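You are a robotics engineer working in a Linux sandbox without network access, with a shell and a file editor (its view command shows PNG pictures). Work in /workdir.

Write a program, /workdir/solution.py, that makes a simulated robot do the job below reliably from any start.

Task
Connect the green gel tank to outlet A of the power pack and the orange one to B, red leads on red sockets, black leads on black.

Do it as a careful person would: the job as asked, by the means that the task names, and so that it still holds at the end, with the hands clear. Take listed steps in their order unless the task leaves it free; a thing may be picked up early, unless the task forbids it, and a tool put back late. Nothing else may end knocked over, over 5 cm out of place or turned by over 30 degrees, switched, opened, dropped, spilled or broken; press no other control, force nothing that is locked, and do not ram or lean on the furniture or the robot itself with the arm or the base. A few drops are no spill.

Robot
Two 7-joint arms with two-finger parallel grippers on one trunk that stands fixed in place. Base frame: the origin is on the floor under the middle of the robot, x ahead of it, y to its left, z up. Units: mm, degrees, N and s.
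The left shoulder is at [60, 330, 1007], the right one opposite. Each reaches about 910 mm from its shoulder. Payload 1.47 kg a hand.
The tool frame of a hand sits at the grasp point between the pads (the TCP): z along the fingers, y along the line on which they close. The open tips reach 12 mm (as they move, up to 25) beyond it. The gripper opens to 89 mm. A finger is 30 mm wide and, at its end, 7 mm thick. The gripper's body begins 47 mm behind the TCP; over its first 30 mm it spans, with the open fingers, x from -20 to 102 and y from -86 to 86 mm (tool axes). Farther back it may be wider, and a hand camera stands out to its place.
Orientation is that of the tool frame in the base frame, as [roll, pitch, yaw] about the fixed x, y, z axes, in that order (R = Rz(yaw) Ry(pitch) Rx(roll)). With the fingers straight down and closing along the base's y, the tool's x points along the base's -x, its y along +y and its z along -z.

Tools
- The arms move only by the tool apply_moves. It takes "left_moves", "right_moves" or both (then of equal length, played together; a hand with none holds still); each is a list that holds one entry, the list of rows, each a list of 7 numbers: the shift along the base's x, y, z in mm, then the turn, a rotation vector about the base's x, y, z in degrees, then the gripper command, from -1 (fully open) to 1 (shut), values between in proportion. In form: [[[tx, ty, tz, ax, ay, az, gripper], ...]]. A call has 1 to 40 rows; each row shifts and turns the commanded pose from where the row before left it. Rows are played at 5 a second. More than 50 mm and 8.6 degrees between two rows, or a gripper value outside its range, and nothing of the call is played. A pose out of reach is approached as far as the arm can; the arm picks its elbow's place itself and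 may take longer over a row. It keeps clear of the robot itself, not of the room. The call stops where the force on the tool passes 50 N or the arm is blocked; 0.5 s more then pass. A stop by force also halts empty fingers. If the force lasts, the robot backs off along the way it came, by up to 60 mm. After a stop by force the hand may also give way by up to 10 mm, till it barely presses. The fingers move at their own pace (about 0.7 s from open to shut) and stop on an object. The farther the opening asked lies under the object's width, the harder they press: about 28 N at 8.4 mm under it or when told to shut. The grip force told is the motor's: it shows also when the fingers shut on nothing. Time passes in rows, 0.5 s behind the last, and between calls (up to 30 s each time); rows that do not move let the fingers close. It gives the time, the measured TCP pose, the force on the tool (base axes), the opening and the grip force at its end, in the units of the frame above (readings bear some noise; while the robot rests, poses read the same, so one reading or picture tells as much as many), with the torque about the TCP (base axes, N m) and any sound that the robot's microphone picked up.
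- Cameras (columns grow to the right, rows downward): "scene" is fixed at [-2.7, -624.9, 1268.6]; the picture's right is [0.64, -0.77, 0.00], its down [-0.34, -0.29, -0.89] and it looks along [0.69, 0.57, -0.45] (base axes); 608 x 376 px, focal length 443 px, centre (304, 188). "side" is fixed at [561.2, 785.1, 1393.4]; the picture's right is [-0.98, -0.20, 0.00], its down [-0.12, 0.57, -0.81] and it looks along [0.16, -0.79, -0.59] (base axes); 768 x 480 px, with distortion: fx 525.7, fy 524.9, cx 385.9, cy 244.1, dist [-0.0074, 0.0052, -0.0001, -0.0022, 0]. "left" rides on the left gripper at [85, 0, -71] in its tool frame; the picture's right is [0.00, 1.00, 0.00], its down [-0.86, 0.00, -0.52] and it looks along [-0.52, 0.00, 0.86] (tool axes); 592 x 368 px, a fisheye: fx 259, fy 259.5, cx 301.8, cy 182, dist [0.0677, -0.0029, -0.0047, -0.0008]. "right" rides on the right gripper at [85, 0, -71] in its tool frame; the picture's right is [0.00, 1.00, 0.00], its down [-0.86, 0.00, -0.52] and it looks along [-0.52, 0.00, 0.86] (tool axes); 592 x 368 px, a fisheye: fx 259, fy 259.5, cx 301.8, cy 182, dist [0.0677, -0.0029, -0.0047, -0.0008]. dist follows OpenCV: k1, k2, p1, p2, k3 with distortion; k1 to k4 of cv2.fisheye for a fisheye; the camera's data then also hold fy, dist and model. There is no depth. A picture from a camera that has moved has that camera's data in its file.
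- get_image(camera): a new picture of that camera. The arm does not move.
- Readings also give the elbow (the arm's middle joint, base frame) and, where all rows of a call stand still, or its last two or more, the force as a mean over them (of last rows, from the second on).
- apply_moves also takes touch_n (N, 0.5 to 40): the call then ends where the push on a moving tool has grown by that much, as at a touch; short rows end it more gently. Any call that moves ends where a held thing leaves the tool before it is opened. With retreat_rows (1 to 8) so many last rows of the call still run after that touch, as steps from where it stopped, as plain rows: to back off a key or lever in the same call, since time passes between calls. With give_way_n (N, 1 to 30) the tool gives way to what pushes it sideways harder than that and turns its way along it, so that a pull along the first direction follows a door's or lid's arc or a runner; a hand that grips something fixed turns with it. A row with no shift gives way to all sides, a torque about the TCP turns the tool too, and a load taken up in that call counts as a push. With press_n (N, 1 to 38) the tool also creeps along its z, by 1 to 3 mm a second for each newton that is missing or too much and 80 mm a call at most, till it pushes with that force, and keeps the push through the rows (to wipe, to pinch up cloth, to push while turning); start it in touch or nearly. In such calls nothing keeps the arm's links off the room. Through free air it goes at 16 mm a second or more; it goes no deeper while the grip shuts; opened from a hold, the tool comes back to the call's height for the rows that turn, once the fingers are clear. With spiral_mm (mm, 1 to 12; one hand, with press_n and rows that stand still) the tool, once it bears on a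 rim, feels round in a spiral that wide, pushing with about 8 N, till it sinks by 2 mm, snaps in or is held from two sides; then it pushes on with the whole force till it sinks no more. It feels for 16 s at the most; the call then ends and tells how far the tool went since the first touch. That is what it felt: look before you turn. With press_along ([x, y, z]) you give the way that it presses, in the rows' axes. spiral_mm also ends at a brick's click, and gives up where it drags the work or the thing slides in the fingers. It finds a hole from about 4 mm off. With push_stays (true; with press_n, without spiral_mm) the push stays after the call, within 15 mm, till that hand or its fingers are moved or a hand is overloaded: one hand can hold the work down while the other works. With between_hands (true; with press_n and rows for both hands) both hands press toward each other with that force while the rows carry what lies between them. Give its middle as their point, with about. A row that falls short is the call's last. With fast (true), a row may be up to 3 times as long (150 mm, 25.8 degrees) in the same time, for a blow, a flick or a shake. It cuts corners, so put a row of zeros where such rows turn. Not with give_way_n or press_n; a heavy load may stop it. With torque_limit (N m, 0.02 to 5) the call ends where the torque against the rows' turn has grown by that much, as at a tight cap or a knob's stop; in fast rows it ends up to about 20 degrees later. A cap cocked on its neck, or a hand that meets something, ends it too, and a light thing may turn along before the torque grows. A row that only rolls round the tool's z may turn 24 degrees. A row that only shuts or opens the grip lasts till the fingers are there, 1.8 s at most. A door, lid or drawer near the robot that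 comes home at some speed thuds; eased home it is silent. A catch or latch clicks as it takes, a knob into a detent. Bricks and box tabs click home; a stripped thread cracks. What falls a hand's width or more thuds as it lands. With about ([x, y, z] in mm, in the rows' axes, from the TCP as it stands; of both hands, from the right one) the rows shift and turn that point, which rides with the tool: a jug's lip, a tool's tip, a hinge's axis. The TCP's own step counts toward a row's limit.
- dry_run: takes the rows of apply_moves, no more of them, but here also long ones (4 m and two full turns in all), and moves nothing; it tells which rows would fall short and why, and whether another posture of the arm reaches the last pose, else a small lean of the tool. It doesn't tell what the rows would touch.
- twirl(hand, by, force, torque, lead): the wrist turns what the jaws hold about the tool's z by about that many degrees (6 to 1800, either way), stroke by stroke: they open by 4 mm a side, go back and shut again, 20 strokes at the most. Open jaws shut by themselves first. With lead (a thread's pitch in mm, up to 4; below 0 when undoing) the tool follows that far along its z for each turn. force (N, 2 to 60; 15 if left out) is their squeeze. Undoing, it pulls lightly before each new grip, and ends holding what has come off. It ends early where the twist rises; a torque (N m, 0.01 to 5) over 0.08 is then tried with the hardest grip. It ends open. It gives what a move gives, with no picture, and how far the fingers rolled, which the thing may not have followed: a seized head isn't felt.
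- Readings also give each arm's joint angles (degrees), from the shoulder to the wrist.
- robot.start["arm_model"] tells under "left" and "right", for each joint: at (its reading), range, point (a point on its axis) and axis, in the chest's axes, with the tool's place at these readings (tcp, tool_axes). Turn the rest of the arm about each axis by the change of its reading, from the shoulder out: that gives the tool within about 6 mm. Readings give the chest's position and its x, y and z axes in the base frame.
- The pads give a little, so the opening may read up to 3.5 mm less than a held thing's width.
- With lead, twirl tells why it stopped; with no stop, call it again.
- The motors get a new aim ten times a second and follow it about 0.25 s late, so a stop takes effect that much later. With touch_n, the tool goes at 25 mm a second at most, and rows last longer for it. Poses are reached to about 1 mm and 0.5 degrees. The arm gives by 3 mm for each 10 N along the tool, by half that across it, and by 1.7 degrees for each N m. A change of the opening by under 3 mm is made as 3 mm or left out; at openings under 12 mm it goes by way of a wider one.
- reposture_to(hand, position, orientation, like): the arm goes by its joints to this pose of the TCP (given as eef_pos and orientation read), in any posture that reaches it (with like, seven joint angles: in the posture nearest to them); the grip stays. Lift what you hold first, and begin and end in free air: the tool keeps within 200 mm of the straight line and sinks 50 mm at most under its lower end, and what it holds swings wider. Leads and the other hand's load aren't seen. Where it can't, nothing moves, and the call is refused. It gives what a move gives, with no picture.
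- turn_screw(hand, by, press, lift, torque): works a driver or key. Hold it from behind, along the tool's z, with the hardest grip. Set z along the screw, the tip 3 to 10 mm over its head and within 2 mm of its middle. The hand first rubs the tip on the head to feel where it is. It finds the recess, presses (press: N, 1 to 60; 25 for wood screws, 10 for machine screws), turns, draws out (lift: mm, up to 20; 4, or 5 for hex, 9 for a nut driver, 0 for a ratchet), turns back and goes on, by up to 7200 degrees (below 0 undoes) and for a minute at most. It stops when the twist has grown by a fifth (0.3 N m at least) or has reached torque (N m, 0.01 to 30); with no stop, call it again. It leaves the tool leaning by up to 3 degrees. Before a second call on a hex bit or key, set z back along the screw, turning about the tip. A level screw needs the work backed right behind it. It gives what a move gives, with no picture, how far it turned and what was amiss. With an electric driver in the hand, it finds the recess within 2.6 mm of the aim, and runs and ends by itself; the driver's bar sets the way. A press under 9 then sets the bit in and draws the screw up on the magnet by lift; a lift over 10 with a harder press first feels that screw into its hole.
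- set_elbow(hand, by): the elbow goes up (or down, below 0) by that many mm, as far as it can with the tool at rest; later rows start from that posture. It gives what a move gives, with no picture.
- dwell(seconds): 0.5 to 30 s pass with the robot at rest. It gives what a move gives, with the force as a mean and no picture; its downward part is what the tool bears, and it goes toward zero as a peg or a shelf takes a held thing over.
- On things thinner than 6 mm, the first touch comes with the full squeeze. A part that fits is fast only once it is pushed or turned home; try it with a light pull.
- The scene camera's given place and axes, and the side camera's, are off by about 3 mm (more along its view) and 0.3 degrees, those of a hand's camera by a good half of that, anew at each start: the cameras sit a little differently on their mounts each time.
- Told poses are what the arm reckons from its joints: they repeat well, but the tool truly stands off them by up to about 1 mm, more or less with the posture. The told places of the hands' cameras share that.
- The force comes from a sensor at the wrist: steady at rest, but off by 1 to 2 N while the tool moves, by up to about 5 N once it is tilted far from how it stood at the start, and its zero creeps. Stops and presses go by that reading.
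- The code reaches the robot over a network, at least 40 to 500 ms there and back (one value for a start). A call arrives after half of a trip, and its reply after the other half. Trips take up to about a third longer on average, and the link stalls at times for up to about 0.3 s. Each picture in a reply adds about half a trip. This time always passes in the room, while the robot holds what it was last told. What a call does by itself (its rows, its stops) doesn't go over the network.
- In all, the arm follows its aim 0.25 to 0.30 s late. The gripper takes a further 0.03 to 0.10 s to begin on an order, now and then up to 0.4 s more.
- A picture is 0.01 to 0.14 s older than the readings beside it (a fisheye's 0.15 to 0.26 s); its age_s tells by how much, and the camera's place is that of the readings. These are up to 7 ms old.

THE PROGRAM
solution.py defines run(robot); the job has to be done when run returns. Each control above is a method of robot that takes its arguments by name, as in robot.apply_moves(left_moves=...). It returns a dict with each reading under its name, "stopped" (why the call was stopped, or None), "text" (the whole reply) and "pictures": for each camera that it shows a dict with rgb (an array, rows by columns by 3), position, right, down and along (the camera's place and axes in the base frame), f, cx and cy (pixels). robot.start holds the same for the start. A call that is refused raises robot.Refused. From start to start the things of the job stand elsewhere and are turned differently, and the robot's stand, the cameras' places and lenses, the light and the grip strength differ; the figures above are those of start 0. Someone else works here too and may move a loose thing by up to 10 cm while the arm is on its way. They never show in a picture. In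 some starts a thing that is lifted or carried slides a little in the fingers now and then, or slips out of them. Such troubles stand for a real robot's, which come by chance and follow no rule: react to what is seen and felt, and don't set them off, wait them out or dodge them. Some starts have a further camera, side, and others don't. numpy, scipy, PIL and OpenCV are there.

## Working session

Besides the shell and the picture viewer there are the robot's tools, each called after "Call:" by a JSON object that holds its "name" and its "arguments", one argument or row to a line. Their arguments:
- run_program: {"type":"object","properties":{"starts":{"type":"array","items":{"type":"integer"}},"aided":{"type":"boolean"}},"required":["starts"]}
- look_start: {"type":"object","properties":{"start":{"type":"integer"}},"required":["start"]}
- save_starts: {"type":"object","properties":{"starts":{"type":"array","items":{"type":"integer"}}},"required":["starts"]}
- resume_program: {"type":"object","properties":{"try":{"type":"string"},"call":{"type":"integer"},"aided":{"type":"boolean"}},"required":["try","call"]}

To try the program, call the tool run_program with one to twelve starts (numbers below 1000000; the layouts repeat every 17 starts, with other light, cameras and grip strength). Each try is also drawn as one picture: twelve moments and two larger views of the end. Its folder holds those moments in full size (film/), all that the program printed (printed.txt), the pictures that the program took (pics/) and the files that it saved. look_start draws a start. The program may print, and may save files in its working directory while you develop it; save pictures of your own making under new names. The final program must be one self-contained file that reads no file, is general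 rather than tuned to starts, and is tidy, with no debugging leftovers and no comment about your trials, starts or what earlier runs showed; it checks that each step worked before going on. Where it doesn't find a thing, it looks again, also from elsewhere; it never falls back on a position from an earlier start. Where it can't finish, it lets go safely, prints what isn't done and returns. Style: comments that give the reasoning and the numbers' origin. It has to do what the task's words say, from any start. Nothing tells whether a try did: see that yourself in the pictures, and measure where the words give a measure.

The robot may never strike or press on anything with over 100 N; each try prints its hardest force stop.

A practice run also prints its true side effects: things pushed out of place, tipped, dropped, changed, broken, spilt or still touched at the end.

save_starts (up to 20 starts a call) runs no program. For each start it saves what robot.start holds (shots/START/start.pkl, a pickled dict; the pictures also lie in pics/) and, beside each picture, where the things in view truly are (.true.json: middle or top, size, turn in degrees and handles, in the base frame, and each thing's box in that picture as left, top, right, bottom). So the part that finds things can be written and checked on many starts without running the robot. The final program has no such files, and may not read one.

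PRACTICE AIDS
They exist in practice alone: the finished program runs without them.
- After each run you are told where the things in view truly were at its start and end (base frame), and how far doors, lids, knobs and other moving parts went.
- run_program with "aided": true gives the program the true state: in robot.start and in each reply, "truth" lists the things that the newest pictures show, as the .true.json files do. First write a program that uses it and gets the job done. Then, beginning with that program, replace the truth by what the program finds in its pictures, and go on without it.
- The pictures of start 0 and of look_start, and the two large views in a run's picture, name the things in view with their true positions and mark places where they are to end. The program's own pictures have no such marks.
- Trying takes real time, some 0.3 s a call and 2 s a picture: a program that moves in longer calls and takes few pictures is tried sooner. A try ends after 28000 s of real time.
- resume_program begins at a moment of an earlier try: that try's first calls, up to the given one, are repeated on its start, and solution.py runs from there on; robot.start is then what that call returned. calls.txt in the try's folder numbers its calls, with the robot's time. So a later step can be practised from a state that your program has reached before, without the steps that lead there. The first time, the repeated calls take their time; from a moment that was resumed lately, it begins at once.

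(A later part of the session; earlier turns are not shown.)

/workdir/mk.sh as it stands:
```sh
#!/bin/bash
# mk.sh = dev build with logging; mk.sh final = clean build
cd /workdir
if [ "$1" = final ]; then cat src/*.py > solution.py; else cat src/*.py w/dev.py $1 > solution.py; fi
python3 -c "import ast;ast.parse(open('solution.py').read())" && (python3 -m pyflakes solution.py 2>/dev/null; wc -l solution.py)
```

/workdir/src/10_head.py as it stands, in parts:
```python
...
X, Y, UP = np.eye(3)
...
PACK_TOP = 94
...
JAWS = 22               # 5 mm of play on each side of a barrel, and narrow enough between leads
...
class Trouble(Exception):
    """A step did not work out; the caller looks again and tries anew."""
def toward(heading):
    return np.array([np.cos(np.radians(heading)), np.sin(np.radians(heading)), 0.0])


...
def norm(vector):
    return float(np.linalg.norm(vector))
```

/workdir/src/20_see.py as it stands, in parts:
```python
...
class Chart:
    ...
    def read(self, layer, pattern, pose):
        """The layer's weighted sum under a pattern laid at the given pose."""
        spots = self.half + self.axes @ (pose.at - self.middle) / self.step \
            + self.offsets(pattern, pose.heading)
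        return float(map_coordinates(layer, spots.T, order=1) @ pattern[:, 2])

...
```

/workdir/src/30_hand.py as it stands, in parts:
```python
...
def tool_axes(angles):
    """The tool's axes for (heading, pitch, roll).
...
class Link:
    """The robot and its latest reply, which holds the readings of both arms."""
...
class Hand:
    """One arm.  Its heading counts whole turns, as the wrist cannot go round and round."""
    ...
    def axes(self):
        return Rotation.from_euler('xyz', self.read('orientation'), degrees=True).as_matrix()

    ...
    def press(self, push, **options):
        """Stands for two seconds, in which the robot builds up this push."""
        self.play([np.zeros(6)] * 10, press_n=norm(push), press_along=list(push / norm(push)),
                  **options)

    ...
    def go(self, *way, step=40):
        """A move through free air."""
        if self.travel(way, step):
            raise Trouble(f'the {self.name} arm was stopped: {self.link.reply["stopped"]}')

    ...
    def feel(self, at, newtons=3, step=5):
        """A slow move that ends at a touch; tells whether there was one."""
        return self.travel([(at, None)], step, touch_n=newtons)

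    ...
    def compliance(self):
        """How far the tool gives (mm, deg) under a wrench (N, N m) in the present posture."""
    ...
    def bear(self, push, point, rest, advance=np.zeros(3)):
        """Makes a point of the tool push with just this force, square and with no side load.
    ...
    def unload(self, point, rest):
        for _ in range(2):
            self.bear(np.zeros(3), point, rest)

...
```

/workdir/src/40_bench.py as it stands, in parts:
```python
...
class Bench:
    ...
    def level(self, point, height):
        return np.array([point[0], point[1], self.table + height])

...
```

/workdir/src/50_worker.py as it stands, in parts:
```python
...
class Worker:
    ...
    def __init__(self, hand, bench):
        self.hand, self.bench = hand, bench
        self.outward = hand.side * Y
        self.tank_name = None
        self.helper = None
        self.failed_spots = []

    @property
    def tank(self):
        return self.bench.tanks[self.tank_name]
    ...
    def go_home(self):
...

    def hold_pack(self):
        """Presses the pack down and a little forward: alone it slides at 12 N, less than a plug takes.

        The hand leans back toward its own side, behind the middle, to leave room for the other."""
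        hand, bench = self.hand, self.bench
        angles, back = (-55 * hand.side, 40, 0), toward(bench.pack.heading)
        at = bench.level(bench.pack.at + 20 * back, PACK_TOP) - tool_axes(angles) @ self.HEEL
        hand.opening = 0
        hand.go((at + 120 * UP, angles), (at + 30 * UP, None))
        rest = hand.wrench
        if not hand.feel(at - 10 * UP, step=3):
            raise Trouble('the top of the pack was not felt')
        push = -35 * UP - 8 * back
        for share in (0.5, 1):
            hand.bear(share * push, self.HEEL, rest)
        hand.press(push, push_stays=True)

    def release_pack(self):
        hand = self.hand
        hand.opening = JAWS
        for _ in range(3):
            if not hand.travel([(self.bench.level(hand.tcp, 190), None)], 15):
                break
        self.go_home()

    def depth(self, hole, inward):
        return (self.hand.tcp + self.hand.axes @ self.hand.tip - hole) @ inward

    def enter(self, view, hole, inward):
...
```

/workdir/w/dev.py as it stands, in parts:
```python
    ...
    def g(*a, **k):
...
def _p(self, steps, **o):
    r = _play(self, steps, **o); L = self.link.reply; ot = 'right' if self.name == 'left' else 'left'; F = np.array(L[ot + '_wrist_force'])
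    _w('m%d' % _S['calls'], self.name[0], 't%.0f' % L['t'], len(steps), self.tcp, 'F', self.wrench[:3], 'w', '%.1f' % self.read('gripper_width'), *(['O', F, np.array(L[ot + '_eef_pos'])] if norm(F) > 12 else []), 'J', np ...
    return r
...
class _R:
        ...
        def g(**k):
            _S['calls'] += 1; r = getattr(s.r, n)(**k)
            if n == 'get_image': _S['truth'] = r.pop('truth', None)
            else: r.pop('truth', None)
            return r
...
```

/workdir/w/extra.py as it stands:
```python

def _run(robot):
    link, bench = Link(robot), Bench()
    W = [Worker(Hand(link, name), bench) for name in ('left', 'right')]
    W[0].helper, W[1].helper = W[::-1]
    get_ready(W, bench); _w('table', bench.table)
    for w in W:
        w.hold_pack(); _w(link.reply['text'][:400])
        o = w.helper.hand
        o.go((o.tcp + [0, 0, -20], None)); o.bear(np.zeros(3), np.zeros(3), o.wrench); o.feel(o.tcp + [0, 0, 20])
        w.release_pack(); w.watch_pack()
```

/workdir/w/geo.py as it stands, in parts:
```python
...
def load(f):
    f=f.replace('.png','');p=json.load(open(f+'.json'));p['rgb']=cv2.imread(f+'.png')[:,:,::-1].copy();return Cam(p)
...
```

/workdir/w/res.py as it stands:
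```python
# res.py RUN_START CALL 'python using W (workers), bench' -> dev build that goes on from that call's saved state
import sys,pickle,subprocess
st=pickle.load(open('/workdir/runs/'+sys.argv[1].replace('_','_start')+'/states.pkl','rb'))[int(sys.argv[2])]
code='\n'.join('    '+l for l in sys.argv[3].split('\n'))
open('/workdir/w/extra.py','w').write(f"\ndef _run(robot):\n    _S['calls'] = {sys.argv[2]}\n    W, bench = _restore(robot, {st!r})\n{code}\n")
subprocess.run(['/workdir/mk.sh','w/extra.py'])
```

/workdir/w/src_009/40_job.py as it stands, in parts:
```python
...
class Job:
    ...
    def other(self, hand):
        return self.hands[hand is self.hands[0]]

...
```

```bash
cd /workdir && grep -v '= find_' runs/010_start1/log.txt | sed -n '1,200p' | sed 's/  */ /g' | cut -c1-190 | awk '/feel_height/{f=1} f' | head -48
```

```text
> feel_height right call 21
 v9 right (b [ 600 -409 746] -88 90) (b [ 605 -451 746] -78 90) (r [ 683 -505 746] -55 90) (r [ 706 -541 746] -48 90)
 m23 r t59 11 [ 682.6 -187.6 884.6] F [ 0. -0.3 -0.4] w 22.0 J [13 38 0 78 0 65 13] 
 m24 r t62 19 [ 683. -187.5 859.8] F [-0.4 -0.6 0.8] w 22.0 J [13 39 0 80 0 61 13] TOUCH 
 m25 r t66 12 [ 601.1 -452.2 1020.5] F [ 0. -0.3 0.1] w 22.0 J [ -6 1 -9 114 6 46 -18] 
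table 740.80
> hold_pack left call 25
 m26 l t69 14 [ 739.6 -127.5 892.6] F [-0.3 -0.1 0.1] w 0.0 J [ 17 59 26 61 -5 27 -27] 
 m27 l t72 14 [ 739.7 -127. 863.3] F [ 0.3 -0.3 0.7] w 0.0 J [ 17 61 26 62 -6 23 -28] TOUCH 
 m28 l t74 5 [ 738.9 -127. 863.4] F [ 3.5 0.5 18.2] w 0.0 J [ 17 61 26 62 -6 25 -28] 
 m29 l t76 5 [ 738.8 -126.9 863.3] F [-0.3 0.2 1.8] w 0.0 J [ 17 61 26 62 -6 24 -28] stopped in row 5 (left hand): the arm was blocked; the commanded pose is now the measured one 
 m30 l t79 10 [ 738. -126.5 863.3] F [-1.7 1.1 3.2] w 0.0 J [ 16 60 27 66 -5 19 -29] push_stays stopped in row 10 (left hand): the arm was blocked (hand on something outside); the commanded 
t: 79.1
left_eef_pos: [738.0, -126.5, 863.3]
left_orientation: [-178.9, -42.4, -55.8]
left_wrist_force: [-1.7, 1.1, 3.2]
left_mean force: [-4.78, 5.12, 25.06]
left_torque: [0.02, 0.03, 0.0]
left_gripper_width: 0.0
left_gripper_force: 22.6
left_joint angles: [15.6, 60.0, 26.7, 66.0, -5.4, 19.0, -29.1]
left_elbow: [321.0, 233.1, 1113.0]
right_eef_pos: [601.4, -451.9, 1021.2]
right_orientation: [179.
m31 r t80 2 [ 601.5 -452. 1000.6] F [ 0.2 -0.3 -0.1] w 22.0 J [ -6 2 -9 116 8 44 -19] 
m32 r t81 3 [ 601.5 -451.6 1000.9] F [-0.1 -0.4 -0.1] w 22.0 J [ -6 2 -9 116 7 43 -18] 
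m33 r t83 5 [ 601.1 -451.8 1021.3] F [-0.2 0. -0.3] w 22.0 J [ -6 1 -9 113 7 47 -18] 
> release_pack left call 33
 m34 l t85 6 [ 738.5 -126.8 929.5] F [-0.1 0.2 0. ] w 22.0 J [ 17 56 26 60 -5 31 -26] 
 m35 l t89 16 [ 601.6 189. 1020.7] F [-0.2 -0.1 0.1] w 22.0 J [ 2 2 14 112 -8 46 21] 
v10 left (r [613 156 746] -86 90) (r [610 201 746] -86 90) (b [667 317 746] -76 90) (b [657 361 746] -76 90)
> hold_pack right call 36
 m37 r t93 14 [ 742.2 -138. 892.7] F [ 0.2 -0.5 -0.1] w 0.0 J [ -2 36 17 92 40 29 -77] 
 m38 r t96 14 [ 742.7 -136.5 862.9] F [-0.2 -0.3 0.7] w 0.0 J [ -2 39 18 92 40 27 -79] TOUCH 
 m39 r t97 4 [ 742.1 -136.6 863.2] F [ 5. -0.8 17.3] w 0.0 J [ -3 39 18 92 40 26 -80] 
 m40 r t99 4 [ 741.9 -136.7 863.2] F [-0.5 -0.4 2.1] w 0.0 J [ -3 39 18 93 40 26 -79] stopped in row 4 (right hand): the arm was blocked; the commanded pose is now the measured one 
 m41 r t102 10 [ 741.2 -136.9 863.1] F [-9.3 -3.7 38.5] w 0.0 J [ -4 39 20 94 42 23 -82] push_stays 
t: 102.0
left_eef_pos: [600.7, 188.7, 1021.6]
left_orientation: [180.0, -20.4, 0.1]
left_wrist_force: [-0.1, 0.1, 0.2]
left_mean force: [-0.07, 0.1, 0.19]
left_torque: [-0.02, 0.0, 0.0]
left_gripper_width: 22.0
left_gripper_force: 0.0
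left_joint angles: [2.3, 1.9, 14.3, 112.5, -8.5, 46.4, 21.4]
left_elbow: [120.0, 314.9, 1298.1]
right_eef_pos: [741.2, -136.9, 863.1]
```

```bash
cd /workdir && grep -v '= find_' runs/010_start1/log.txt | sed 's/  */ /g' | cut -c1-190 | awk '/m42 /{f=1} f' | head -8
```

```text
m42 l t104 2 [ 602.4 188.9 1000.9] F [-0.1 0.2 0.2] w 22.0 O [-9.9 -3.8 38.9] [ 741.2 -136.8 863.1] J [ 2 3 14 114 -9 44 22] 
m43 l t105 3 [ 602.3 189. 1001.1] F [0. 0.1 0.3] w 22.0 O [-9.4 -3.6 38.7] [ 741.2 -136.8 863.1] J [ 2 3 14 114 -9 44 22] 
m44 l t107 5 [ 601.7 189. 1020.8] F [-0.1 0.5 0.1] w 22.0 O [-9.4 -3.9 38.7] [ 741.2 -136.8 863.1] J [ 2 2 14 112 -8 47 21] 
> release_pack right call 44
 m45 r t109 6 [ 735.5 -136.3 896.7] F [ 0.1 -0.8 -0.2] w 22.0 J [ -2 35 16 92 36 32 -73] 
 !! release_pack Trouble('a pose is out of reach') at 45 
Traceback (most recent call last):
 File "solution.py", line 1205, in run
```

```bash
cd /workdir && python3 - <<'E'
import pickle,numpy as np
exec(open('src/10_head.py').read()+open('src/20_see.py').read()+open('src/30_hand.py').read())
np.set_printoptions(precision=1,suppress=True)
s=pickle.load(open('shots/1/start.pkl','rb'))
class R: start=s
L=Link(R);H={n:Hand(L,n) for n in('left','right')}
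def give(n,J,tcp,ang,F,pt):
    r=dict(s);r[n+'_joint angles']=J;r[n+'_eef_pos']=tcp;r[n+'_orientation']=Rotation.from_matrix(tool_axes(ang)).as_euler('xyz',degrees=True);L.reply=r
    h=H[n];lever=h.axes@pt;g=h.compliance()@np.r_[F,np.cross(lever/1000,F)];print(n,F,g,norm(g[:3]).__round__(1))
heel=np.array([-14,0,25.]);tip=np.array([-35.5,0,20.5])
for F in([-4,0,-17.5],[-8,0,-35.]): give('left',[17,61,26,62,-6,24,-28],[739,-127,863],(-55,40,0),np.array(F),heel)
for F in([-8,0,-35.],[9.3,3.7,-38.5],[-10,0,-25.]): give('right',[-3,39,18,92,40,26,-80],[742,-136,863],(55,40,0),np.array(F),heel)
give('right',[21,51,-4,68,43,46,-77],[749,-18,863],(70,35,0),np.array([-.7,0,-30]),heel)
give('left',[-22,61,41,92,108,44,-165],[742,67,846],(0,90,-55),np.array([0,0,-30.]),tip)
give('left',[-19,32,12,132,114,78,-168],[578,181,846],(0,90,-55),np.array([0,0,-30.]),tip)
give('left',[15,60,37,62,-35,69,-131],[620,-61,801],(-180,0,0),np.array([30.,0,0]),tip)
E
```

```text
left [ -4.    0.  -17.5] [ -7.4   0.2 -22.7   1.1   1.9  -0.4] 23.9
left [ -8.   0. -35.] [-14.9   0.4 -45.5   2.2   3.7  -0.9] 47.8
right [ -8.   0. -35.] [-14.5   0.8 -36.7  -0.6   3.6   0.5] 39.4
right [  9.3   3.7 -38.5] [ -7.    0.1 -34.3  -0.5   2.2   0.1] 35.0
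right [-10.   0. -25.] [-12.7   1.8 -27.6  -0.4   3.    0.6] 30.4
right [ -0.7   0.  -30. ] [ -8.4  -2.3 -32.6  -1.    2.4   0.1] 33.7
left [  0.   0. -30.] [ -6.4   5.6 -29.1   2.1   2.7   0.2] 30.3
left [  0.   0. -30.] [ -6.1   3.1 -18.8   1.4   2.4   0.4] 20.0
left [30.  0.  0.] [20.4  7.7  7.7 -0.3 -2.6  1.1] 23.1<sys>:0: UserWarning: Gimbal lock detected. Setting third angle to zero since it is not possible to uniquely determine all angles.
```

```bash
cd /workdir && python3 - <<'E'
p='/workdir/src/50_worker.py';s=open(p).read()
a=s.index('    def hold_pack');b=s.index('    def depth')
s=s[:a]+'''    def hold_pack(self):
        """Presses the pack down and forward: alone it slides at 12 N, less than a plug takes.

        The hand leans back toward its own side, behind the middle, to leave room for the other."""
        hand, bench = self.hand, self.bench
        angles, back = (-55 * hand.side, 40, 0), toward(bench.pack.heading)
        at = bench.level(bench.pack.at + 20 * back, PACK_TOP) - tool_axes(angles) @ self.HEEL
        hand.opening = 0
        self.rest = None
        hand.go((at + 120 * UP, angles), (at + 30 * UP, None))
        self.rest = hand.wrench
        if not hand.feel(at - 10 * UP, step=3):
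            raise Trouble('the top of the pack was not felt')
        # An arm that has given by 35 mm counts as blocked, which limits the push far out.
        push = -32 * UP - 12 * back
        push *= min(1, 30 / norm(hand.compliance()[:3, :3] @ push))
        for share in (0.5, 1):
            hand.bear(share * push, self.HEEL, self.rest)
        hand.press(push, push_stays=True)

    def release_pack(self):
        hand = self.hand
        if self.rest is not None:
            hand.unload(self.HEEL, self.rest)
        hand.opening = JAWS
        self.go_home()

'''+s[b:]
s=s.replace("        self.failed_spots = []\n\n    @property","        self.failed_spots = []\n        self.rest = None        # the wrench in free air, while this hand holds the pack\n\n    @property")
open(p,'w').write(s)
E
./mk.sh
```

```text
1210 solution.py
```

Call:
{"name": "run_program", "arguments": {
  "starts": [0,1,2,10,12,13],
  "aided": true
}}

```text
start 0: the program ran to its end; ended at 900 s after 400 calls; force stops 0; side effects: none; picture: runs/011_start0/film.png
truly, at the start (base frame, mm): red lead middle [707.0, 269.0, 743.0]; red banana plug middle [556.0, 248.0, 746.0], turned -91.0 degrees; red banana plug middle [557.0, 293.0, 746.0], turned -91.0 degrees; black lead middle [784.0, 311.0, 742.0]; black banana plug middle [630.0, 289.0, 746.0], turned -91.0 degrees; black banana plug middle [631.0, 335.0, 746.0], turned -91.0 degrees; black lead middle [717.0, -321.0, 742.0]; black banana plug middle [563.0, -309.0, 746.0], turned -86.0 degrees; black banana plug middle [566.0, -353.0, 746.0], turned -86.0 degrees; red lead middle [731.0, -494.0, 731.0]; red banana plug middle [594.0, -429.0, 746.0], turned -111.0 degrees; red banana plug middle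 [579.0, -471.0, 746.0], turned -110.0 degrees; electrophoresis tank middle [670.0, 157.0, 780.0], turned 178.0 degrees; gel power pack middle [719.0, -16.0, 787.0], turned -87.0 degrees
truly, at the end (base frame, mm): red lead middle [598.0, 137.0, 825.0]; red banana plug middle [630.0, 5.0, 780.0], turned 93.0 degrees; red banana plug middle [595.0, 159.0, 834.0], turned 150.0 degrees; black lead middle [679.0, 152.0, 816.0]; black banana plug middle [627.0, 46.0, 780.0], turned 93.0 degrees; black banana plug middle [745.0, 155.0, 834.0], turned -142.0 degrees; black lead middle [647.0, -182.0, 816.0]; black banana plug middle [737.0, -202.0, 834.0], turned -37.0 degrees; black banana plug middle [632.0, -47.0, 780.0], turned -87.0 degrees; red lead middle [582.0, -214.0, 790.0]; red banana plug middle [587.0, -199.0, 834.0], turned 32.0 degrees; red banana plug middle [634.0, -89.0, 780.0], turned 93.0 degrees; electrophoresis tank middle [662.0, -201.0, 780.0], turned 179.0 degrees; electrophoresis tank middle [670.0, 157.0, 780.0], turned 178.0 degrees; gel power pack middle [719.0, -16.0, 787.0], turned -87.0 degrees
truly, parts that move: tip box lid turns from 0 (shut) to 110 (open) degrees: -0 at the start, -0 to -0 on the way, -0 at the end
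black socket of outlet A: the plug sits badly in the fingers
red socket of outlet B: the plug is not where it was seen
All eight plugs are in.

start 1: the program ran to its end; ended at 826 s after 391 calls; force stops 0; side effects: none; picture: runs/011_start1/film.png
truly, at the start (base frame, mm): red lead middle [764.0, 190.0, 742.0]; red banana plug middle [613.0, 156.0, 746.0], turned -86.0 degrees; red banana plug middle [610.0, 201.0, 746.0], turned -86.0 degrees; black lead middle [811.0, 375.0, 742.0]; black banana plug middle [667.0, 317.0, 746.0], turned -76.0 degrees; black banana plug middle [657.0, 361.0, 746.0], turned -76.0 degrees; black lead middle [754.0, -416.0, 743.0]; black banana plug middle [600.0, -409.0, 746.0], turned -88.0 degrees; black banana plug middle [605.0, -451.0, 746.0], turned -78.0 degrees; red lead middle [814.0, -428.0, 745.0]; red banana plug middle [683.0, -505.0, 746.0], turned -55.0 degrees; red banana plug middle [706.0, -541.0, 746.0], turned -48.0 degrees; electrophoresis tank middle [678.0, 60.0, 780.0], turned 174.0 degrees; electrophoresis tank middle [676.0, -319.0, 780.0], turned -179.0 degrees; gel power pack middle [725.0, -131.0, 787.0], turned -91.0 degrees
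truly, at the end (base frame, mm): red lead middle [588.0, 36.0, 809.0]; red banana plug middle [604.0, 67.0, 835.0], turned -128.0 degrees; red banana plug middle [637.0, -103.0, 780.0], turned 89.0 degrees; black lead middle [646.0, 51.0, 815.0]; black banana plug middle [753.0, 52.0, 834.0], turned -147.0 degrees; black banana plug middle [638.0, -61.0, 780.0], turned -91.0 degrees; black lead middle [689.0, -280.0, 803.0]; black banana plug middle [751.0, -317.0, 834.0], turned -60.0 degrees; black banana plug middle [636.0, -155.0, 780.0], turned -90.0 degrees; red lead middle [625.0, -278.0, 817.0]; red banana plug middle [601.0, -320.0, 835.0], turned 166.0 degrees; red banana plug middle [636.0, -197.0, 780.0], turned 88.0 degrees; electrophoresis tank middle [678.0, 60.0, 780.0], turned 174.0 degrees; electrophoresis tank middle [676.0, -318.0, 780.0], turned -179.0 degrees; gel power pack middle [725.0, -131.0, 787.0], turned -91.0 degrees
truly, parts that move: tip box lid turns from 0 (shut) to 110 (open) degrees: -0 at the start, -0 to -0 on the way, -0 at the end
red socket of outlet A: a pose is out of reach
While clearing the left hand: a pose is out of reach
black socket of outlet B: two views of the plug do not agree
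All eight plugs are in.

start 2: the program ran to its end; ended at 1031 s after 486 calls; force stops 0; side effects: none; picture: runs/011_start2/film.png
truly, at the start (base frame, mm): red lead middle [787.0, 304.0, 743.0]; red banana plug middle [637.0, 260.0, 746.0], turned -83.0 degrees; red banana plug middle [636.0, 300.0, 746.0], turned -87.0 degrees; black lead middle [728.0, 312.0, 744.0]; black banana plug middle [575.0, 343.0, 746.0], turned -112.0 degrees; black banana plug middle [593.0, 387.0, 746.0], turned -110.0 degrees; black lead middle [777.0, -348.0, 742.0]; black banana plug middle [640.0, -276.0, 746.0], turned -109.0 degrees; black banana plug middle [625.0, -318.0, 746.0], turned -109.0 degrees; red lead middle [710.0, -502.0, 727.0]; red banana plug middle [588.0, -416.0, 746.0], turned -121.0 degrees; red banana plug middle [565.0, -455.0, 746.0], turned -121.0 degrees; electrophoresis tank middle [666.0, -187.0, 780.0], turned -179.0 degrees
truly, at the end (base frame, mm): red lead middle [653.0, 110.0, 816.0]; red banana plug middle [596.0, 155.0, 834.0], turned -158.0 degrees; red banana plug middle [640.0, 11.0, 780.0], turned 92.0 degrees; black lead middle [678.0, 116.0, 823.0]; black banana plug middle [746.0, 159.0, 835.0], turned 57.0 degrees; black banana plug middle [638.0, 53.0, 780.0], turned -89.0 degrees; black lead middle [656.0, -165.0, 814.0]; black banana plug middle [741.0, -185.0, 835.0], turned -53.0 degrees; black banana plug middle [641.0, -41.0, 780.0], turned -88.0 degrees; red lead middle [586.0, -203.0, 789.0]; red banana plug middle [591.0, -189.0, 834.0], turned 31.0 degrees; red banana plug middle [642.0, -83.0, 780.0], turned 91.0 degrees; electrophoresis tank middle [671.0, 157.0, 780.0], turned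 -179.0 degrees; electrophoresis tank middle [666.0, -187.0, 780.0], turned -179.0 degrees; gel power pack middle [729.0, -13.0, 787.0], turned -89.0 degrees; folded red t-shirt middle [699.0, 669.0, 771.0], turned -89.0 degrees
truly, parts that move: tip box lid turns from 0 (shut) to 110 (open) degrees: -0 at the start, -0 to -0 on the way, -0 at the end
red socket of outlet A: the plug sits badly in the fingers
black socket of the green tank: the plug sits badly in the fingers
black socket of the green tank: the pin met no face beside the socket
All eight plugs are in.

start 10: the program ran to its end; ended at 1169 s after 562 calls; force stops 0; side effects: none; picture: runs/011_start10/film.png
truly, at the start (base frame, mm): red lead middle [806.0, 266.0, 742.0]; red banana plug middle [653.0, 251.0, 746.0], turned -93.0 degrees; red banana plug middle [655.0, 296.0, 746.0], turned -93.0 degrees; black lead middle [780.0, 408.0, 742.0]; black banana plug middle [629.0, 376.0, 746.0], turned -86.0 degrees; black banana plug middle [626.0, 421.0, 746.0], turned -86.0 degrees; black lead middle [814.0, -291.0, 742.0]; black banana plug middle [661.0, -316.0, 746.0], turned -73.0 degrees; black banana plug middle [674.0, -358.0, 746.0], turned -73.0 degrees; red lead middle [735.0, -462.0, 742.0]; red banana plug middle [596.0, -394.0, 746.0], turned -108.0 degrees; red banana plug middle [583.0, -437.0, 746.0], turned -108.0 degrees; electrophoresis tank middle [645.0, 154.0, 780.0], turned 180.0 degrees; foam box middle [595.0, -812.0, 892.0], turned -176.0 degrees; chilled aluminium block middle [595.0, -812.0, 880.0], turned -176.0 degrees; gel power pack middle [713.0, -30.0, 787.0], turned -95.0 degrees
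truly, at the end (base frame, mm): red lead middle [570.0, 148.0, 815.0]; red banana plug middle [588.0, 166.0, 834.0], turned -107.0 degrees; red banana plug middle [628.0, 4.0, 780.0], turned -95.0 degrees; black lead middle [722.0, 340.0, 743.0]; black banana plug middle [589.0, 364.0, 746.0], turned -158.0 degrees; black banana plug middle [598.0, 437.0, 746.0], turned -128.0 degrees; black lead middle [650.0, -169.0, 808.0]; black banana plug middle [740.0, -205.0, 834.0], turned -36.0 degrees; black banana plug middle [622.0, -48.0, 780.0], turned -94.0 degrees; red lead middle [580.0, -214.0, 786.0]; red banana plug middle [590.0, -205.0, 834.0], turned -32.0 degrees; red banana plug middle [619.0, -90.0, 780.0], turned 83.0 degrees; electrophoresis tank middle [653.0, 204.0, 780.0], turned -150.0 degrees; electrophoresis tank middle [665.0, -205.0, 780.0], turned 180.0 degrees; gel power pack middle [713.0, -30.0, 787.0], turned -95.0 degrees
truly, parts that move: tip box lid turns from 0 (shut) to 110 (open) degrees: -0 at the start, -0 to -0 on the way, -0 at the end
red socket of outlet A: the lead caught on something or slipped
red socket of outlet A: the plug sits badly in the fingers
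red socket of outlet A: the plug sits badly in the fingers
black socket of the green tank: the socket was not found
black socket of the green tank: the socket was not found
black socket of the green tank: the socket was not found
black socket of the green tank: the socket was not found
black socket of the green tank: the socket was not found
black socket of the green tank: the socket was not found
Not done: black socket of the green tank; black socket of outlet A.

start 12: the program ran to its end; ended at 883 s after 389 calls; force stops 0; side effects: none; picture: runs/011_start12/film.png
truly, at the start (base frame, mm): red lead middle [814.0, 358.0, 742.0]; red banana plug middle [687.0, 270.0, 746.0], turned -64.0 degrees; red banana plug middle [667.0, 310.0, 746.0], turned -64.0 degrees; black lead middle [705.0, 264.0, 742.0]; black banana plug middle [551.0, 249.0, 746.0], turned -93.0 degrees; black banana plug middle [554.0, 294.0, 746.0], turned -93.0 degrees; black lead middle [759.0, -318.0, 742.0]; black banana plug middle [605.0, -308.0, 746.0], turned -86.0 degrees; black banana plug middle [608.0, -353.0, 746.0], turned -86.0 degrees; red lead middle [799.0, -446.0, 742.0]; red banana plug middle [646.0, -417.0, 746.0], turned -92.0 degrees; red banana plug middle [645.0, -462.0, 746.0], turned -92.0 degrees; electrophoresis tank middle [665.0, 165.0, 780.0], turned 180.0 degrees; electrophoresis tank middle [687.0, -201.0, 780.0], turned 174.0 degrees; gel power pack middle [724.0, -19.0, 787.0], turned -84.0 degrees
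truly, at the end (base frame, mm): red lead middle [668.0, 51.0, 843.0]; red banana plug middle [634.0, -2.0, 780.0], turned 96.0 degrees; red banana plug middle [590.0, 165.0, 834.0], turned -147.0 degrees; black lead middle [748.0, 186.0, 780.0]; black banana plug middle [554.0, 234.0, 746.0], turned 85.0 degrees; black banana plug middle [740.0, 165.0, 834.0], turned -155.0 degrees; black lead middle [642.0, -197.0, 807.0]; black banana plug middle [761.0, -209.0, 834.0], turned -36.0 degrees; black banana plug middle [639.0, -54.0, 780.0], turned -84.0 degrees; red lead middle [606.0, -219.0, 812.0]; red banana plug middle [612.0, -194.0, 834.0], turned -20.0 degrees; red banana plug middle [644.0, -95.0, 780.0], turned 93.0 degrees; electrophoresis tank middle [665.0, 165.0, 780.0], turned 180.0 degrees; electrophoresis tank middle [687.0, -201.0, 780.0], turned 174.0 degrees; gel power pack middle [724.0, -19.0, 787.0], turned -84.0 degrees
truly, parts that move: tip box lid turns from 0 (shut) to 110 (open) degrees: -0 at the start, -0 to -0 on the way, -0 at the end
black socket of the green tank: the plug is not where it was seen
black socket of outlet A: the plug is not where it was seen
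black socket of outlet A: the plug is not where it was seen
black socket of outlet A: the plug is not where it was seen
black socket of outlet A: the plug is not where it was seen
black socket of outlet A: the plug is not where it was seen
black socket of outlet A: the plug is not where it was seen
Not done: black socket of outlet A.

start 13: the program ran to its end; ended at 1350 s after 579 calls; force stops 0; side effects: none; picture: runs/011_start13/film.png
truly, at the start (base frame, mm): red lead middle [711.0, 244.0, 742.0]; red banana plug middle [557.0, 256.0, 746.0], turned -103.0 degrees; red banana plug middle [567.0, 300.0, 746.0], turned -103.0 degrees; black lead middle [789.0, 344.0, 742.0]; black banana plug middle [645.0, 402.0, 746.0], turned -120.0 degrees; black banana plug middle [668.0, 441.0, 746.0], turned -120.0 degrees; black lead middle [815.0, -332.0, 742.0]; black banana plug middle [662.0, -314.0, 746.0], turned -88.0 degrees; black banana plug middle [663.0, -359.0, 746.0], turned -88.0 degrees; red lead middle [719.0, -398.0, 742.0]; red banana plug middle [569.0, -358.0, 746.0], turned -96.0 degrees; red banana plug middle [564.0, -403.0, 746.0], turned -96.0 degrees; electrophoresis tank middle [640.0, 163.0, 781.0], turned -178.0 degrees; electrophoresis tank middle [681.0, -202.0, 780.0], turned -174.0 degrees; gel power pack middle [728.0, -21.0, 787.0], turned -91.0 degrees
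truly, at the end (base frame, mm): red lead middle [639.0, 102.0, 786.0]; red banana plug middle [656.0, 16.0, 780.0], turned 84.0 degrees; red banana plug middle [558.0, 164.0, 834.0], turned -136.0 degrees; black lead middle [618.0, 186.0, 818.0]; black banana plug middle [706.0, 189.0, 835.0], turned -150.0 degrees; black banana plug middle [662.0, 58.0, 780.0], turned -96.0 degrees; black lead middle [757.0, -247.0, 801.0]; black banana plug middle [755.0, -193.0, 834.0], turned -38.0 degrees; black banana plug middle [634.0, -340.0, 753.0], turned -7.0 degrees; red lead middle [630.0, -195.0, 820.0]; red banana plug middle [606.0, -210.0, 834.0], turned -35.0 degrees; red banana plug middle [647.0, -77.0, 780.0], turned 84.0 degrees; electrophoresis tank middle [632.0, 177.0, 780.0], turned -170.0 degrees; electrophoresis tank middle [681.0, -202.0, 780.0], turned -174.0 degrees; gel power pack middle [742.0, -19.0, 787.0], turned -96.0 degrees; wiring chart middle [953.0, -117.0, 891.0], turned -93.0 degrees
truly, parts that move: tip box lid turns from 0 (shut) to 110 (open) degrees: -0 at the start, -0 to -0 on the way, -0 at the end
red socket of outlet A: the plug is not where it was seen
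red socket of outlet A: the lead caught on something or slipped
red socket of outlet A: the pin met no face beside the socket
black socket of the green tank: the plug is not where it was seen
black socket of outlet B: the plug sits badly in the fingers
black socket of outlet B: the plug sits badly in the fingers
black socket of outlet B: the plug sits badly in the fingers
black socket of outlet B: the plug sits badly in the fingers
black socket of outlet B: the plug sits badly in the fingers
black socket of outlet B: the plug sits badly in the fingers
Not done: black socket of outlet B.
```

```bash
cd /workdir && ls src runs | tr '\n' ' '
cat > w/ev.py <<'E'
import sys,re
# ev.py RUN_START... : steps and troubles with call numbers
for r in sys.argv[1:]:
    out=[]
    for l in open(f'/workdir/runs/{r.replace("_","_start")}/log.txt'):
        m=re.search(r'> connect \w+ \((\w)\w+ (\w)\w+ (\w+)\) call (\d+)',l)
        if m: out.append(f"|{m[1]}{m[2]}{'P' if m[3]=='True' else 'T'}@{m[4]}")
        m=re.search(r"!! (\w+) \w+\(.(.{0,28}).* at (\d+)",l)
        if m: out.append(f'{m[1]}:{m[2]}@{m[3]};')
        if 'spiral_mm' in l: out.append('spiral@'+l.split()[0])
        m=re.search(r'> (tug|regrip|rescue) .*call (\d+)',l)
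        if m: out.append(m[1]+'@'+m[2])
        if l.startswith('real'): out.append(l.strip())
    print(r,' '.join(out))
E
python3 w/ev.py 011_0 011_1 011_2 011_10 011_12 011_13
```

```text
runs: 002_start0 003_start0 004_start0 005_start0 006_start0 007_start3 008_start1 008_start10 008_start11 008_start12 008_start14 008_start15 008_start16 008_start2 008_start4 008_start6 008_start7 008_start9 009_start1 009_start10 009_start12 009_start2 010_start1 011_start0 011_start1 011_start10 011_start12 011_start13 011_start2  src: 10_head.py 20_see.py 30_hand.py 40_bench.py 50_worker.py 011_0 |gbT@21 |gbP@57 pick_up:the plug sits badly in the f@71; |grT@129 spiral@m153 |grP@164 |obT@222 |obP@258 |orT@308 |orP@342 close_look:the plug is not where it was@345; real 1491.72
011_1 |grT@26 |grP@63 withdraw:a pose is out of reach')@114; |gbT@116 |gbP@154 |obT@206 |obP@245 close_look:two views of the plug do not@250; |orT@304 |orP@341 real 1393.79
011_2 |grT@23 spiral@m47 |grP@62 pick_up:the plug sits badly in the f@77; |gbT@138 pick_up:the plug sits badly in the f@153; spiral@m185 enter:the pin met no face beside t@206; enter:the pin met no face beside t@211; |gbP@257 |obT@309 |obP@346 |orT@398 |orP@436 real 1879.90
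011_10 |grT@21 |grP@58 carry_to_pack:the lead caught on something@71; pick_up:the plug sits badly in the f@93; pick_up:the plug sits badly in the f@112; |gbT@171 approach:the socket was not found')@199; approach:the socket was not found')@236; approach:the socket was not found')@272; approach:the socket was not found')@308; approach:the socket was not found')@345; approach:the socket was not found')@381; |obT@391 |obP@426 |orT@478 |orP@513 real 1953.67
011_12 |grT@24 |grP@60 |gbT@111 close_look:the plug is not where it was@114; |gbP@152 close_look:the plug is not where it was@159; close_look:the plug is not where it was@169; close_look:the plug is not where it was@179; close_look:the plug is not where it was@189; close_look:the plug is not where it was@199; close_look:the plug is not where it was@209; |obT@214 |obP@248 |orT@303 |orP@340 real 1420.88
011_13 |grT@24 |grP@60 close_look:the plug is not where it was@65; carry_to_pack:the lead caught on something@88; spiral@m134 enter:the pin met no face beside t@163; enter:the pin met no face beside t@168; |gbT@235 close_look:the plug is not where it was@238; |gbP@275 |obT@325 |obP@362 pick_up:the plug sits badly in the f@376; pick_up:the plug sits badly in the f@398; pick_up:the plug sits badly in the f@420; pick_up:the plug sits badly in the f@442; pick_up:the plug sits badly in the f@464; pick_up:the plug sits badly in the f@486; |orT@494 |orP@529 real 2171.10
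```

```bash
cd /workdir && ls && wc -l src/*.py && cat src/10_head.py src/30_hand.py
```

```text
mk.sh
pics
runs
shots
solution.py
src
start0
w
   65 src/10_head.py
  259 src/20_see.py
  189 src/30_hand.py
  115 src/40_bench.py
  486 src/50_worker.py
 1114 total
"""Wire two gel tanks to a power pack with four banana leads.

Each hand works the tank on its own side of the pack.  It takes a plug from the table across the
barrel, with its camera on the cable's side, so that pin and socket show between the fingers in one
picture and the camera's errors cancel.  A lead goes to the tank first and then to the pack, which
the other hand holds down.  Units: mm, degrees, N; base frame unless said otherwise.
"""
from collections import namedtuple

import cv2
import numpy as np
from scipy.ndimage import map_coordinates
from scipy.optimize import minimize
from scipy.spatial.transform import Rotation

X, Y, UP = np.eye(3)

# The equipment's sizes, measured in the hand cameras' pictures.  Heights count from the table.
TANK_HALF = (108, 55)
LID_TOP = 62
POST_TOP = 81
POST_ALONG = {'red': 76, 'black': -76}          # from the lid's middle, toward its red end
PACK_HALF = (75, 95)
PACK_TOP = 94
SOCKET_HEIGHT = 42
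# Sockets to the left of the middle of the pack's face: outlet A (green tank), outlet B (orange).
SOCKET_LEFT = {('green', 'black'): 68, ('green', 'red'): 26,
               ('orange', 'black'): -26, ('orange', 'red'): -68}
PIN = 16                # a plug is a 16 mm pin, a 32 mm barrel and a 10 mm sleeve
PLUG_RADIUS = 6
TIP_TO_MIDDLE = 29

# The gripper.  With the jaws nearly shut the fingertips stand 25 mm beyond the TCP.
FINGERTIP = 25
JAWS = 22               # 5 mm of play on each side of a barrel, and narrow enough between leads
SNUG = 15               # the narrowest opening that does not yet touch a barrel
GRIP_BACK = 6.5         # this far behind a plug's middle the 30 mm pads end 4.5 mm short of the pin
# Outline of one finger and its links: (tool z, reach in y beyond the pad, half width in x).
FINGER = ((25, 7, 15), (8, 12, 15), (-22, 19, 15), (-37, 37, 15), (-50, 46, 31), (-77, 46, 31))

Pose = namedtuple('Pose', 'at heading')
Plug = namedtuple('Plug', 'at heading colour score crowd')     # heading: from pin to cable


class Trouble(Exception):
    """A step did not work out; the caller looks again and tries anew."""


def toward(heading):
    return np.array([np.cos(np.radians(heading)), np.sin(np.radians(heading)), 0.0])


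def heading_of(vector):
    return float(np.degrees(np.arctan2(vector[1], vector[0])))


def wrap(angle, near=0):
    """The angle, give or take whole turns, that lies within half a turn of `near`."""
    return (angle - near + 180) % 360 - 180 + near


def norm(vector):
    return float(np.linalg.norm(vector))



# ---------------------------------------------------------------------------------------- moving

def tool_axes(angles):
    """The tool's axes for (heading, pitch, roll).

    At zero the fingers point down and tool x, the camera's side, lies along the heading.  Pitch
    raises tool x; roll turns about it and swings the fingers to the left."""
    heading, pitch, roll = angles
    return Rotation.from_euler('ZYX', [heading, -pitch, roll], degrees=True).as_matrix() * [1, -1, -1]


def turn_between(a, b):
    return Rotation.from_matrix(b @ a.T).as_rotvec(degrees=True)


class Link:
    """The robot and its latest reply, which holds the readings of both arms."""

    def __init__(self, robot):
        self.robot, self.reply = robot, robot.start

    def call(self, tool, **arguments):
        try:
            self.reply = getattr(self.robot, tool)(**arguments)
        except self.robot.Refused as refusal:
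            raise Trouble(f'{tool} was refused ({refusal})') from None
        return self.reply


class Hand:
    """One arm.  Its heading counts whole turns, as the wrist cannot go round and round."""

    # N m per radian, fitted to how the tool gives under known loads.
    JOINT_STIFFNESS = np.array([1400, 1200, 750, 750, 1000, 550, 1e9])

    def __init__(self, link, name):
        self.link, self.name, self.side = link, name, 1 if name == 'left' else -1
        self.model = link.reply['arm_model'][name]
        self.chest = np.array(link.reply['chest position'], float)
        self.shoulder = self.chest + self.model['point'][0]
        picture = link.reply['pictures'][name]
        self.mount = (self.axes.T @ (picture['position'] - self.tcp),
                      self.axes.T @ np.column_stack([picture[k] for k in ('right', 'down', 'along')]))
        self.camera_shift = np.zeros(3)
        self.opening = JAWS
        wound = self.bearing(self.tcp) + self.side * self.read('joint angles')[6]
        self.angles = np.array([wrap(heading_of(self.axes[:, 0]), wound), 0, 0])
        self.tip = None                 # of the held plug's pin, in the tool frame
        self.snapped = False

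    def read(self, what):
        return np.array(self.link.reply[f'{self.name}_{what}'], float)

    @property
    def tcp(self):
        return self.read('eef_pos')

    @property
    def axes(self):
        return Rotation.from_euler('xyz', self.read('orientation'), degrees=True).as_matrix()

    @property
    def wrench(self):
        return np.r_[self.read('wrist_force'), self.read('torque')]

    def bearing(self, point):
        """Heading from the shoulder to a point; the last joint turns 175 deg either way of it."""
        return heading_of(point - self.shoulder)

    def reaches(self, at, angles):
        """By the arm's model the wrist is 247 mm behind the TCP and 76 aside; it gets 649 far."""
        fingers = tool_axes(angles)[:, 2]
        offset = at - 247 * fingers - self.shoulder
        return np.hypot(offset @ fingers, norm(np.cross(offset, fingers)) - 76) < 638

    def look(self):
        picture = self.link.robot.get_image(camera=self.name)['pictures'][self.name]
        return View(picture, self.mount, self.camera_shift, float(self.read('gripper_width')))

    def play(self, steps, **options):
        """Plays (shift, turn) steps and tells whether something stopped them."""
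        rows = [[*map(float, step), 1 - 2 * self.opening / 89] for step in steps]
        for first in range(0, len(rows), 40):
            reply = self.link.call('apply_moves', **{f'{self.name}_moves': [rows[first:first + 40]]},
                                   **options)
            self.snapped |= 'snap' in str(reply.get('heard'))
            if reply['stopped']:
                return True
        return False

    def grip(self, opening):
        self.opening = opening
        self.play([np.zeros(6)])

    def press(self, push, **options):
        """Stands for two seconds, in which the robot builds up this push."""
        self.play([np.zeros(6)] * 10, press_n=norm(push), press_along=list(push / norm(push)),
                  **options)

    def travel(self, way, step, **options):
        """Follows (position, angles) waypoints, None for unchanged; tells whether it was stopped."""
        at, axes, angles = self.tcp, self.axes, self.angles
        steps, passed = [], [angles]
        for goal, goal_angles in way:
            goal = at if goal is None else np.array(goal, float)
            goal_angles = angles if goal_angles is None else np.array(goal_angles, float)
            count = int(max(norm(goal - at) / step, np.abs(goal_angles - angles).sum() / 8)) + 1
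            for between in np.linspace(angles, goal_angles, count + 1)[1:]:
                turn = turn_between(axes, tool_axes(between))
                parts = int(norm(turn) / 8.5) + 1
                steps += [np.r_[(goal - at) / count, turn] / parts] * parts
                axes = tool_axes(between)
                passed.append(between)
            at, angles = goal, goal_angles
        # A row at rest lets the arm catch up, since a picture is older than its reply.
        stopped = self.play(steps + [np.zeros(6)] * (not options), **options)
        astray = norm(turn_between(self.axes, axes)) > 6 or norm(self.tcp - at) > 15
        self.angles = angles if not stopped and not astray else \
            min(passed, key=lambda a: norm(turn_between(self.axes, tool_axes(a))))
        if astray and not stopped:
            raise Trouble('a pose is out of reach')
        return stopped

    def go(self, *way, step=40):
        """A move through free air."""
        if self.travel(way, step):
            raise Trouble(f'the {self.name} arm was stopped: {self.link.reply["stopped"]}')

    def haul(self, *way):
        """A move on which a lead may catch; 4.5 N at a corner would swing a tank round.

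        The force reading drifts as the tool tilts, so the way keeps its pitch and roll."""
        if self.travel(way, 10, touch_n=3):
            raise Trouble('the lead caught on something or slipped')

    def feel(self, at, newtons=3, step=5):
        """A slow move that ends at a touch; tells whether there was one."""
        return self.travel([(at, None)], step, touch_n=newtons)

    def unwind(self, at, angles):
        """Goes by the joints into the plain posture: elbow on top and forearm not rolled.

        Left to itself the elbow drifts, and from there the wrist may fold the wrong way."""
        bearing = self.bearing(at)
        like = [-self.side * bearing, 5, 0, 110, 0, 55, self.side * (angles[0] - bearing)]
        orientation = Rotation.from_matrix(tool_axes(angles)).as_euler('xyz', degrees=True)
        self.link.call('reposture_to', hand=self.name, position=[*map(float, at)],
                       orientation=[*map(float, orientation)], like=[*map(float, like)])
        if norm(turn_between(self.axes, tool_axes(angles))) > 6:
            raise Trouble('the arm did not get back into its plain posture')
        self.angles = np.array(angles, float)

    def compliance(self):
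        """How far the tool gives (mm, deg) under a wrench (N, N m) in the present posture."""
        turn, shift, points, directions = np.eye(3), self.chest, [], []
        for point, axis, zero, angle in zip(*(np.array(self.model[k]) for k in ('point', 'axis', 'at')),
                                            self.read('joint angles')):
            points.append(turn @ point + shift)
            directions.append(turn @ axis)
            joint = Rotation.from_rotvec(axis * (angle - zero), degrees=True).as_matrix()
            turn, shift = turn @ joint, shift + turn @ (point - joint @ point)
        jacobian = np.hstack([np.cross(directions, self.tcp - points) / 1000, directions]).T
        give = jacobian / self.JOINT_STIFFNESS @ jacobian.T * np.repeat([1000, 57.3], 3)[:, None]
        # The tool's own give: 0.29 mm/N along the fingers, 0.19 across, 1.66 deg per N m.
        give[:3, :3] += 0.19 * np.eye(3) + 0.10 * np.outer(self.axes[:, 2], self.axes[:, 2])
        give[3:, 3:] += 1.66 * np.eye(3)
        return give

    def bear(self, push, point, rest, advance=np.zeros(3)):
        """Makes a point of the tool push with just this force, square and with no side load.

        The arm gives about 1 mm/N, and not along the load: a plain push would bind a pin in its
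        socket.  So the command leads by the give to come.  `rest` is the wrench in free air."""
        lever, square = self.axes @ point, tool_axes(self.angles)
        wanted = -np.r_[push, np.cross(lever / 1000, push)]
        step = self.compliance() @ (self.wrench - rest - wanted)
        step += np.r_[advance + lever - square @ point, turn_between(self.axes, square)]
        count = max(3, int(norm(step[:3]) / 4))
        return self.play([step / count] * count)

    def unload(self, point, rest):
        for _ in range(2):
            self.bear(np.zeros(3), point, rest)

    def holds_plug(self):
        # The barrel is 12 mm thick; the pads give up to 3.5, and a cable beside it adds up to 3.
        return self.opening == 0 and 8.5 < self.read('gripper_width') < 15.5
```

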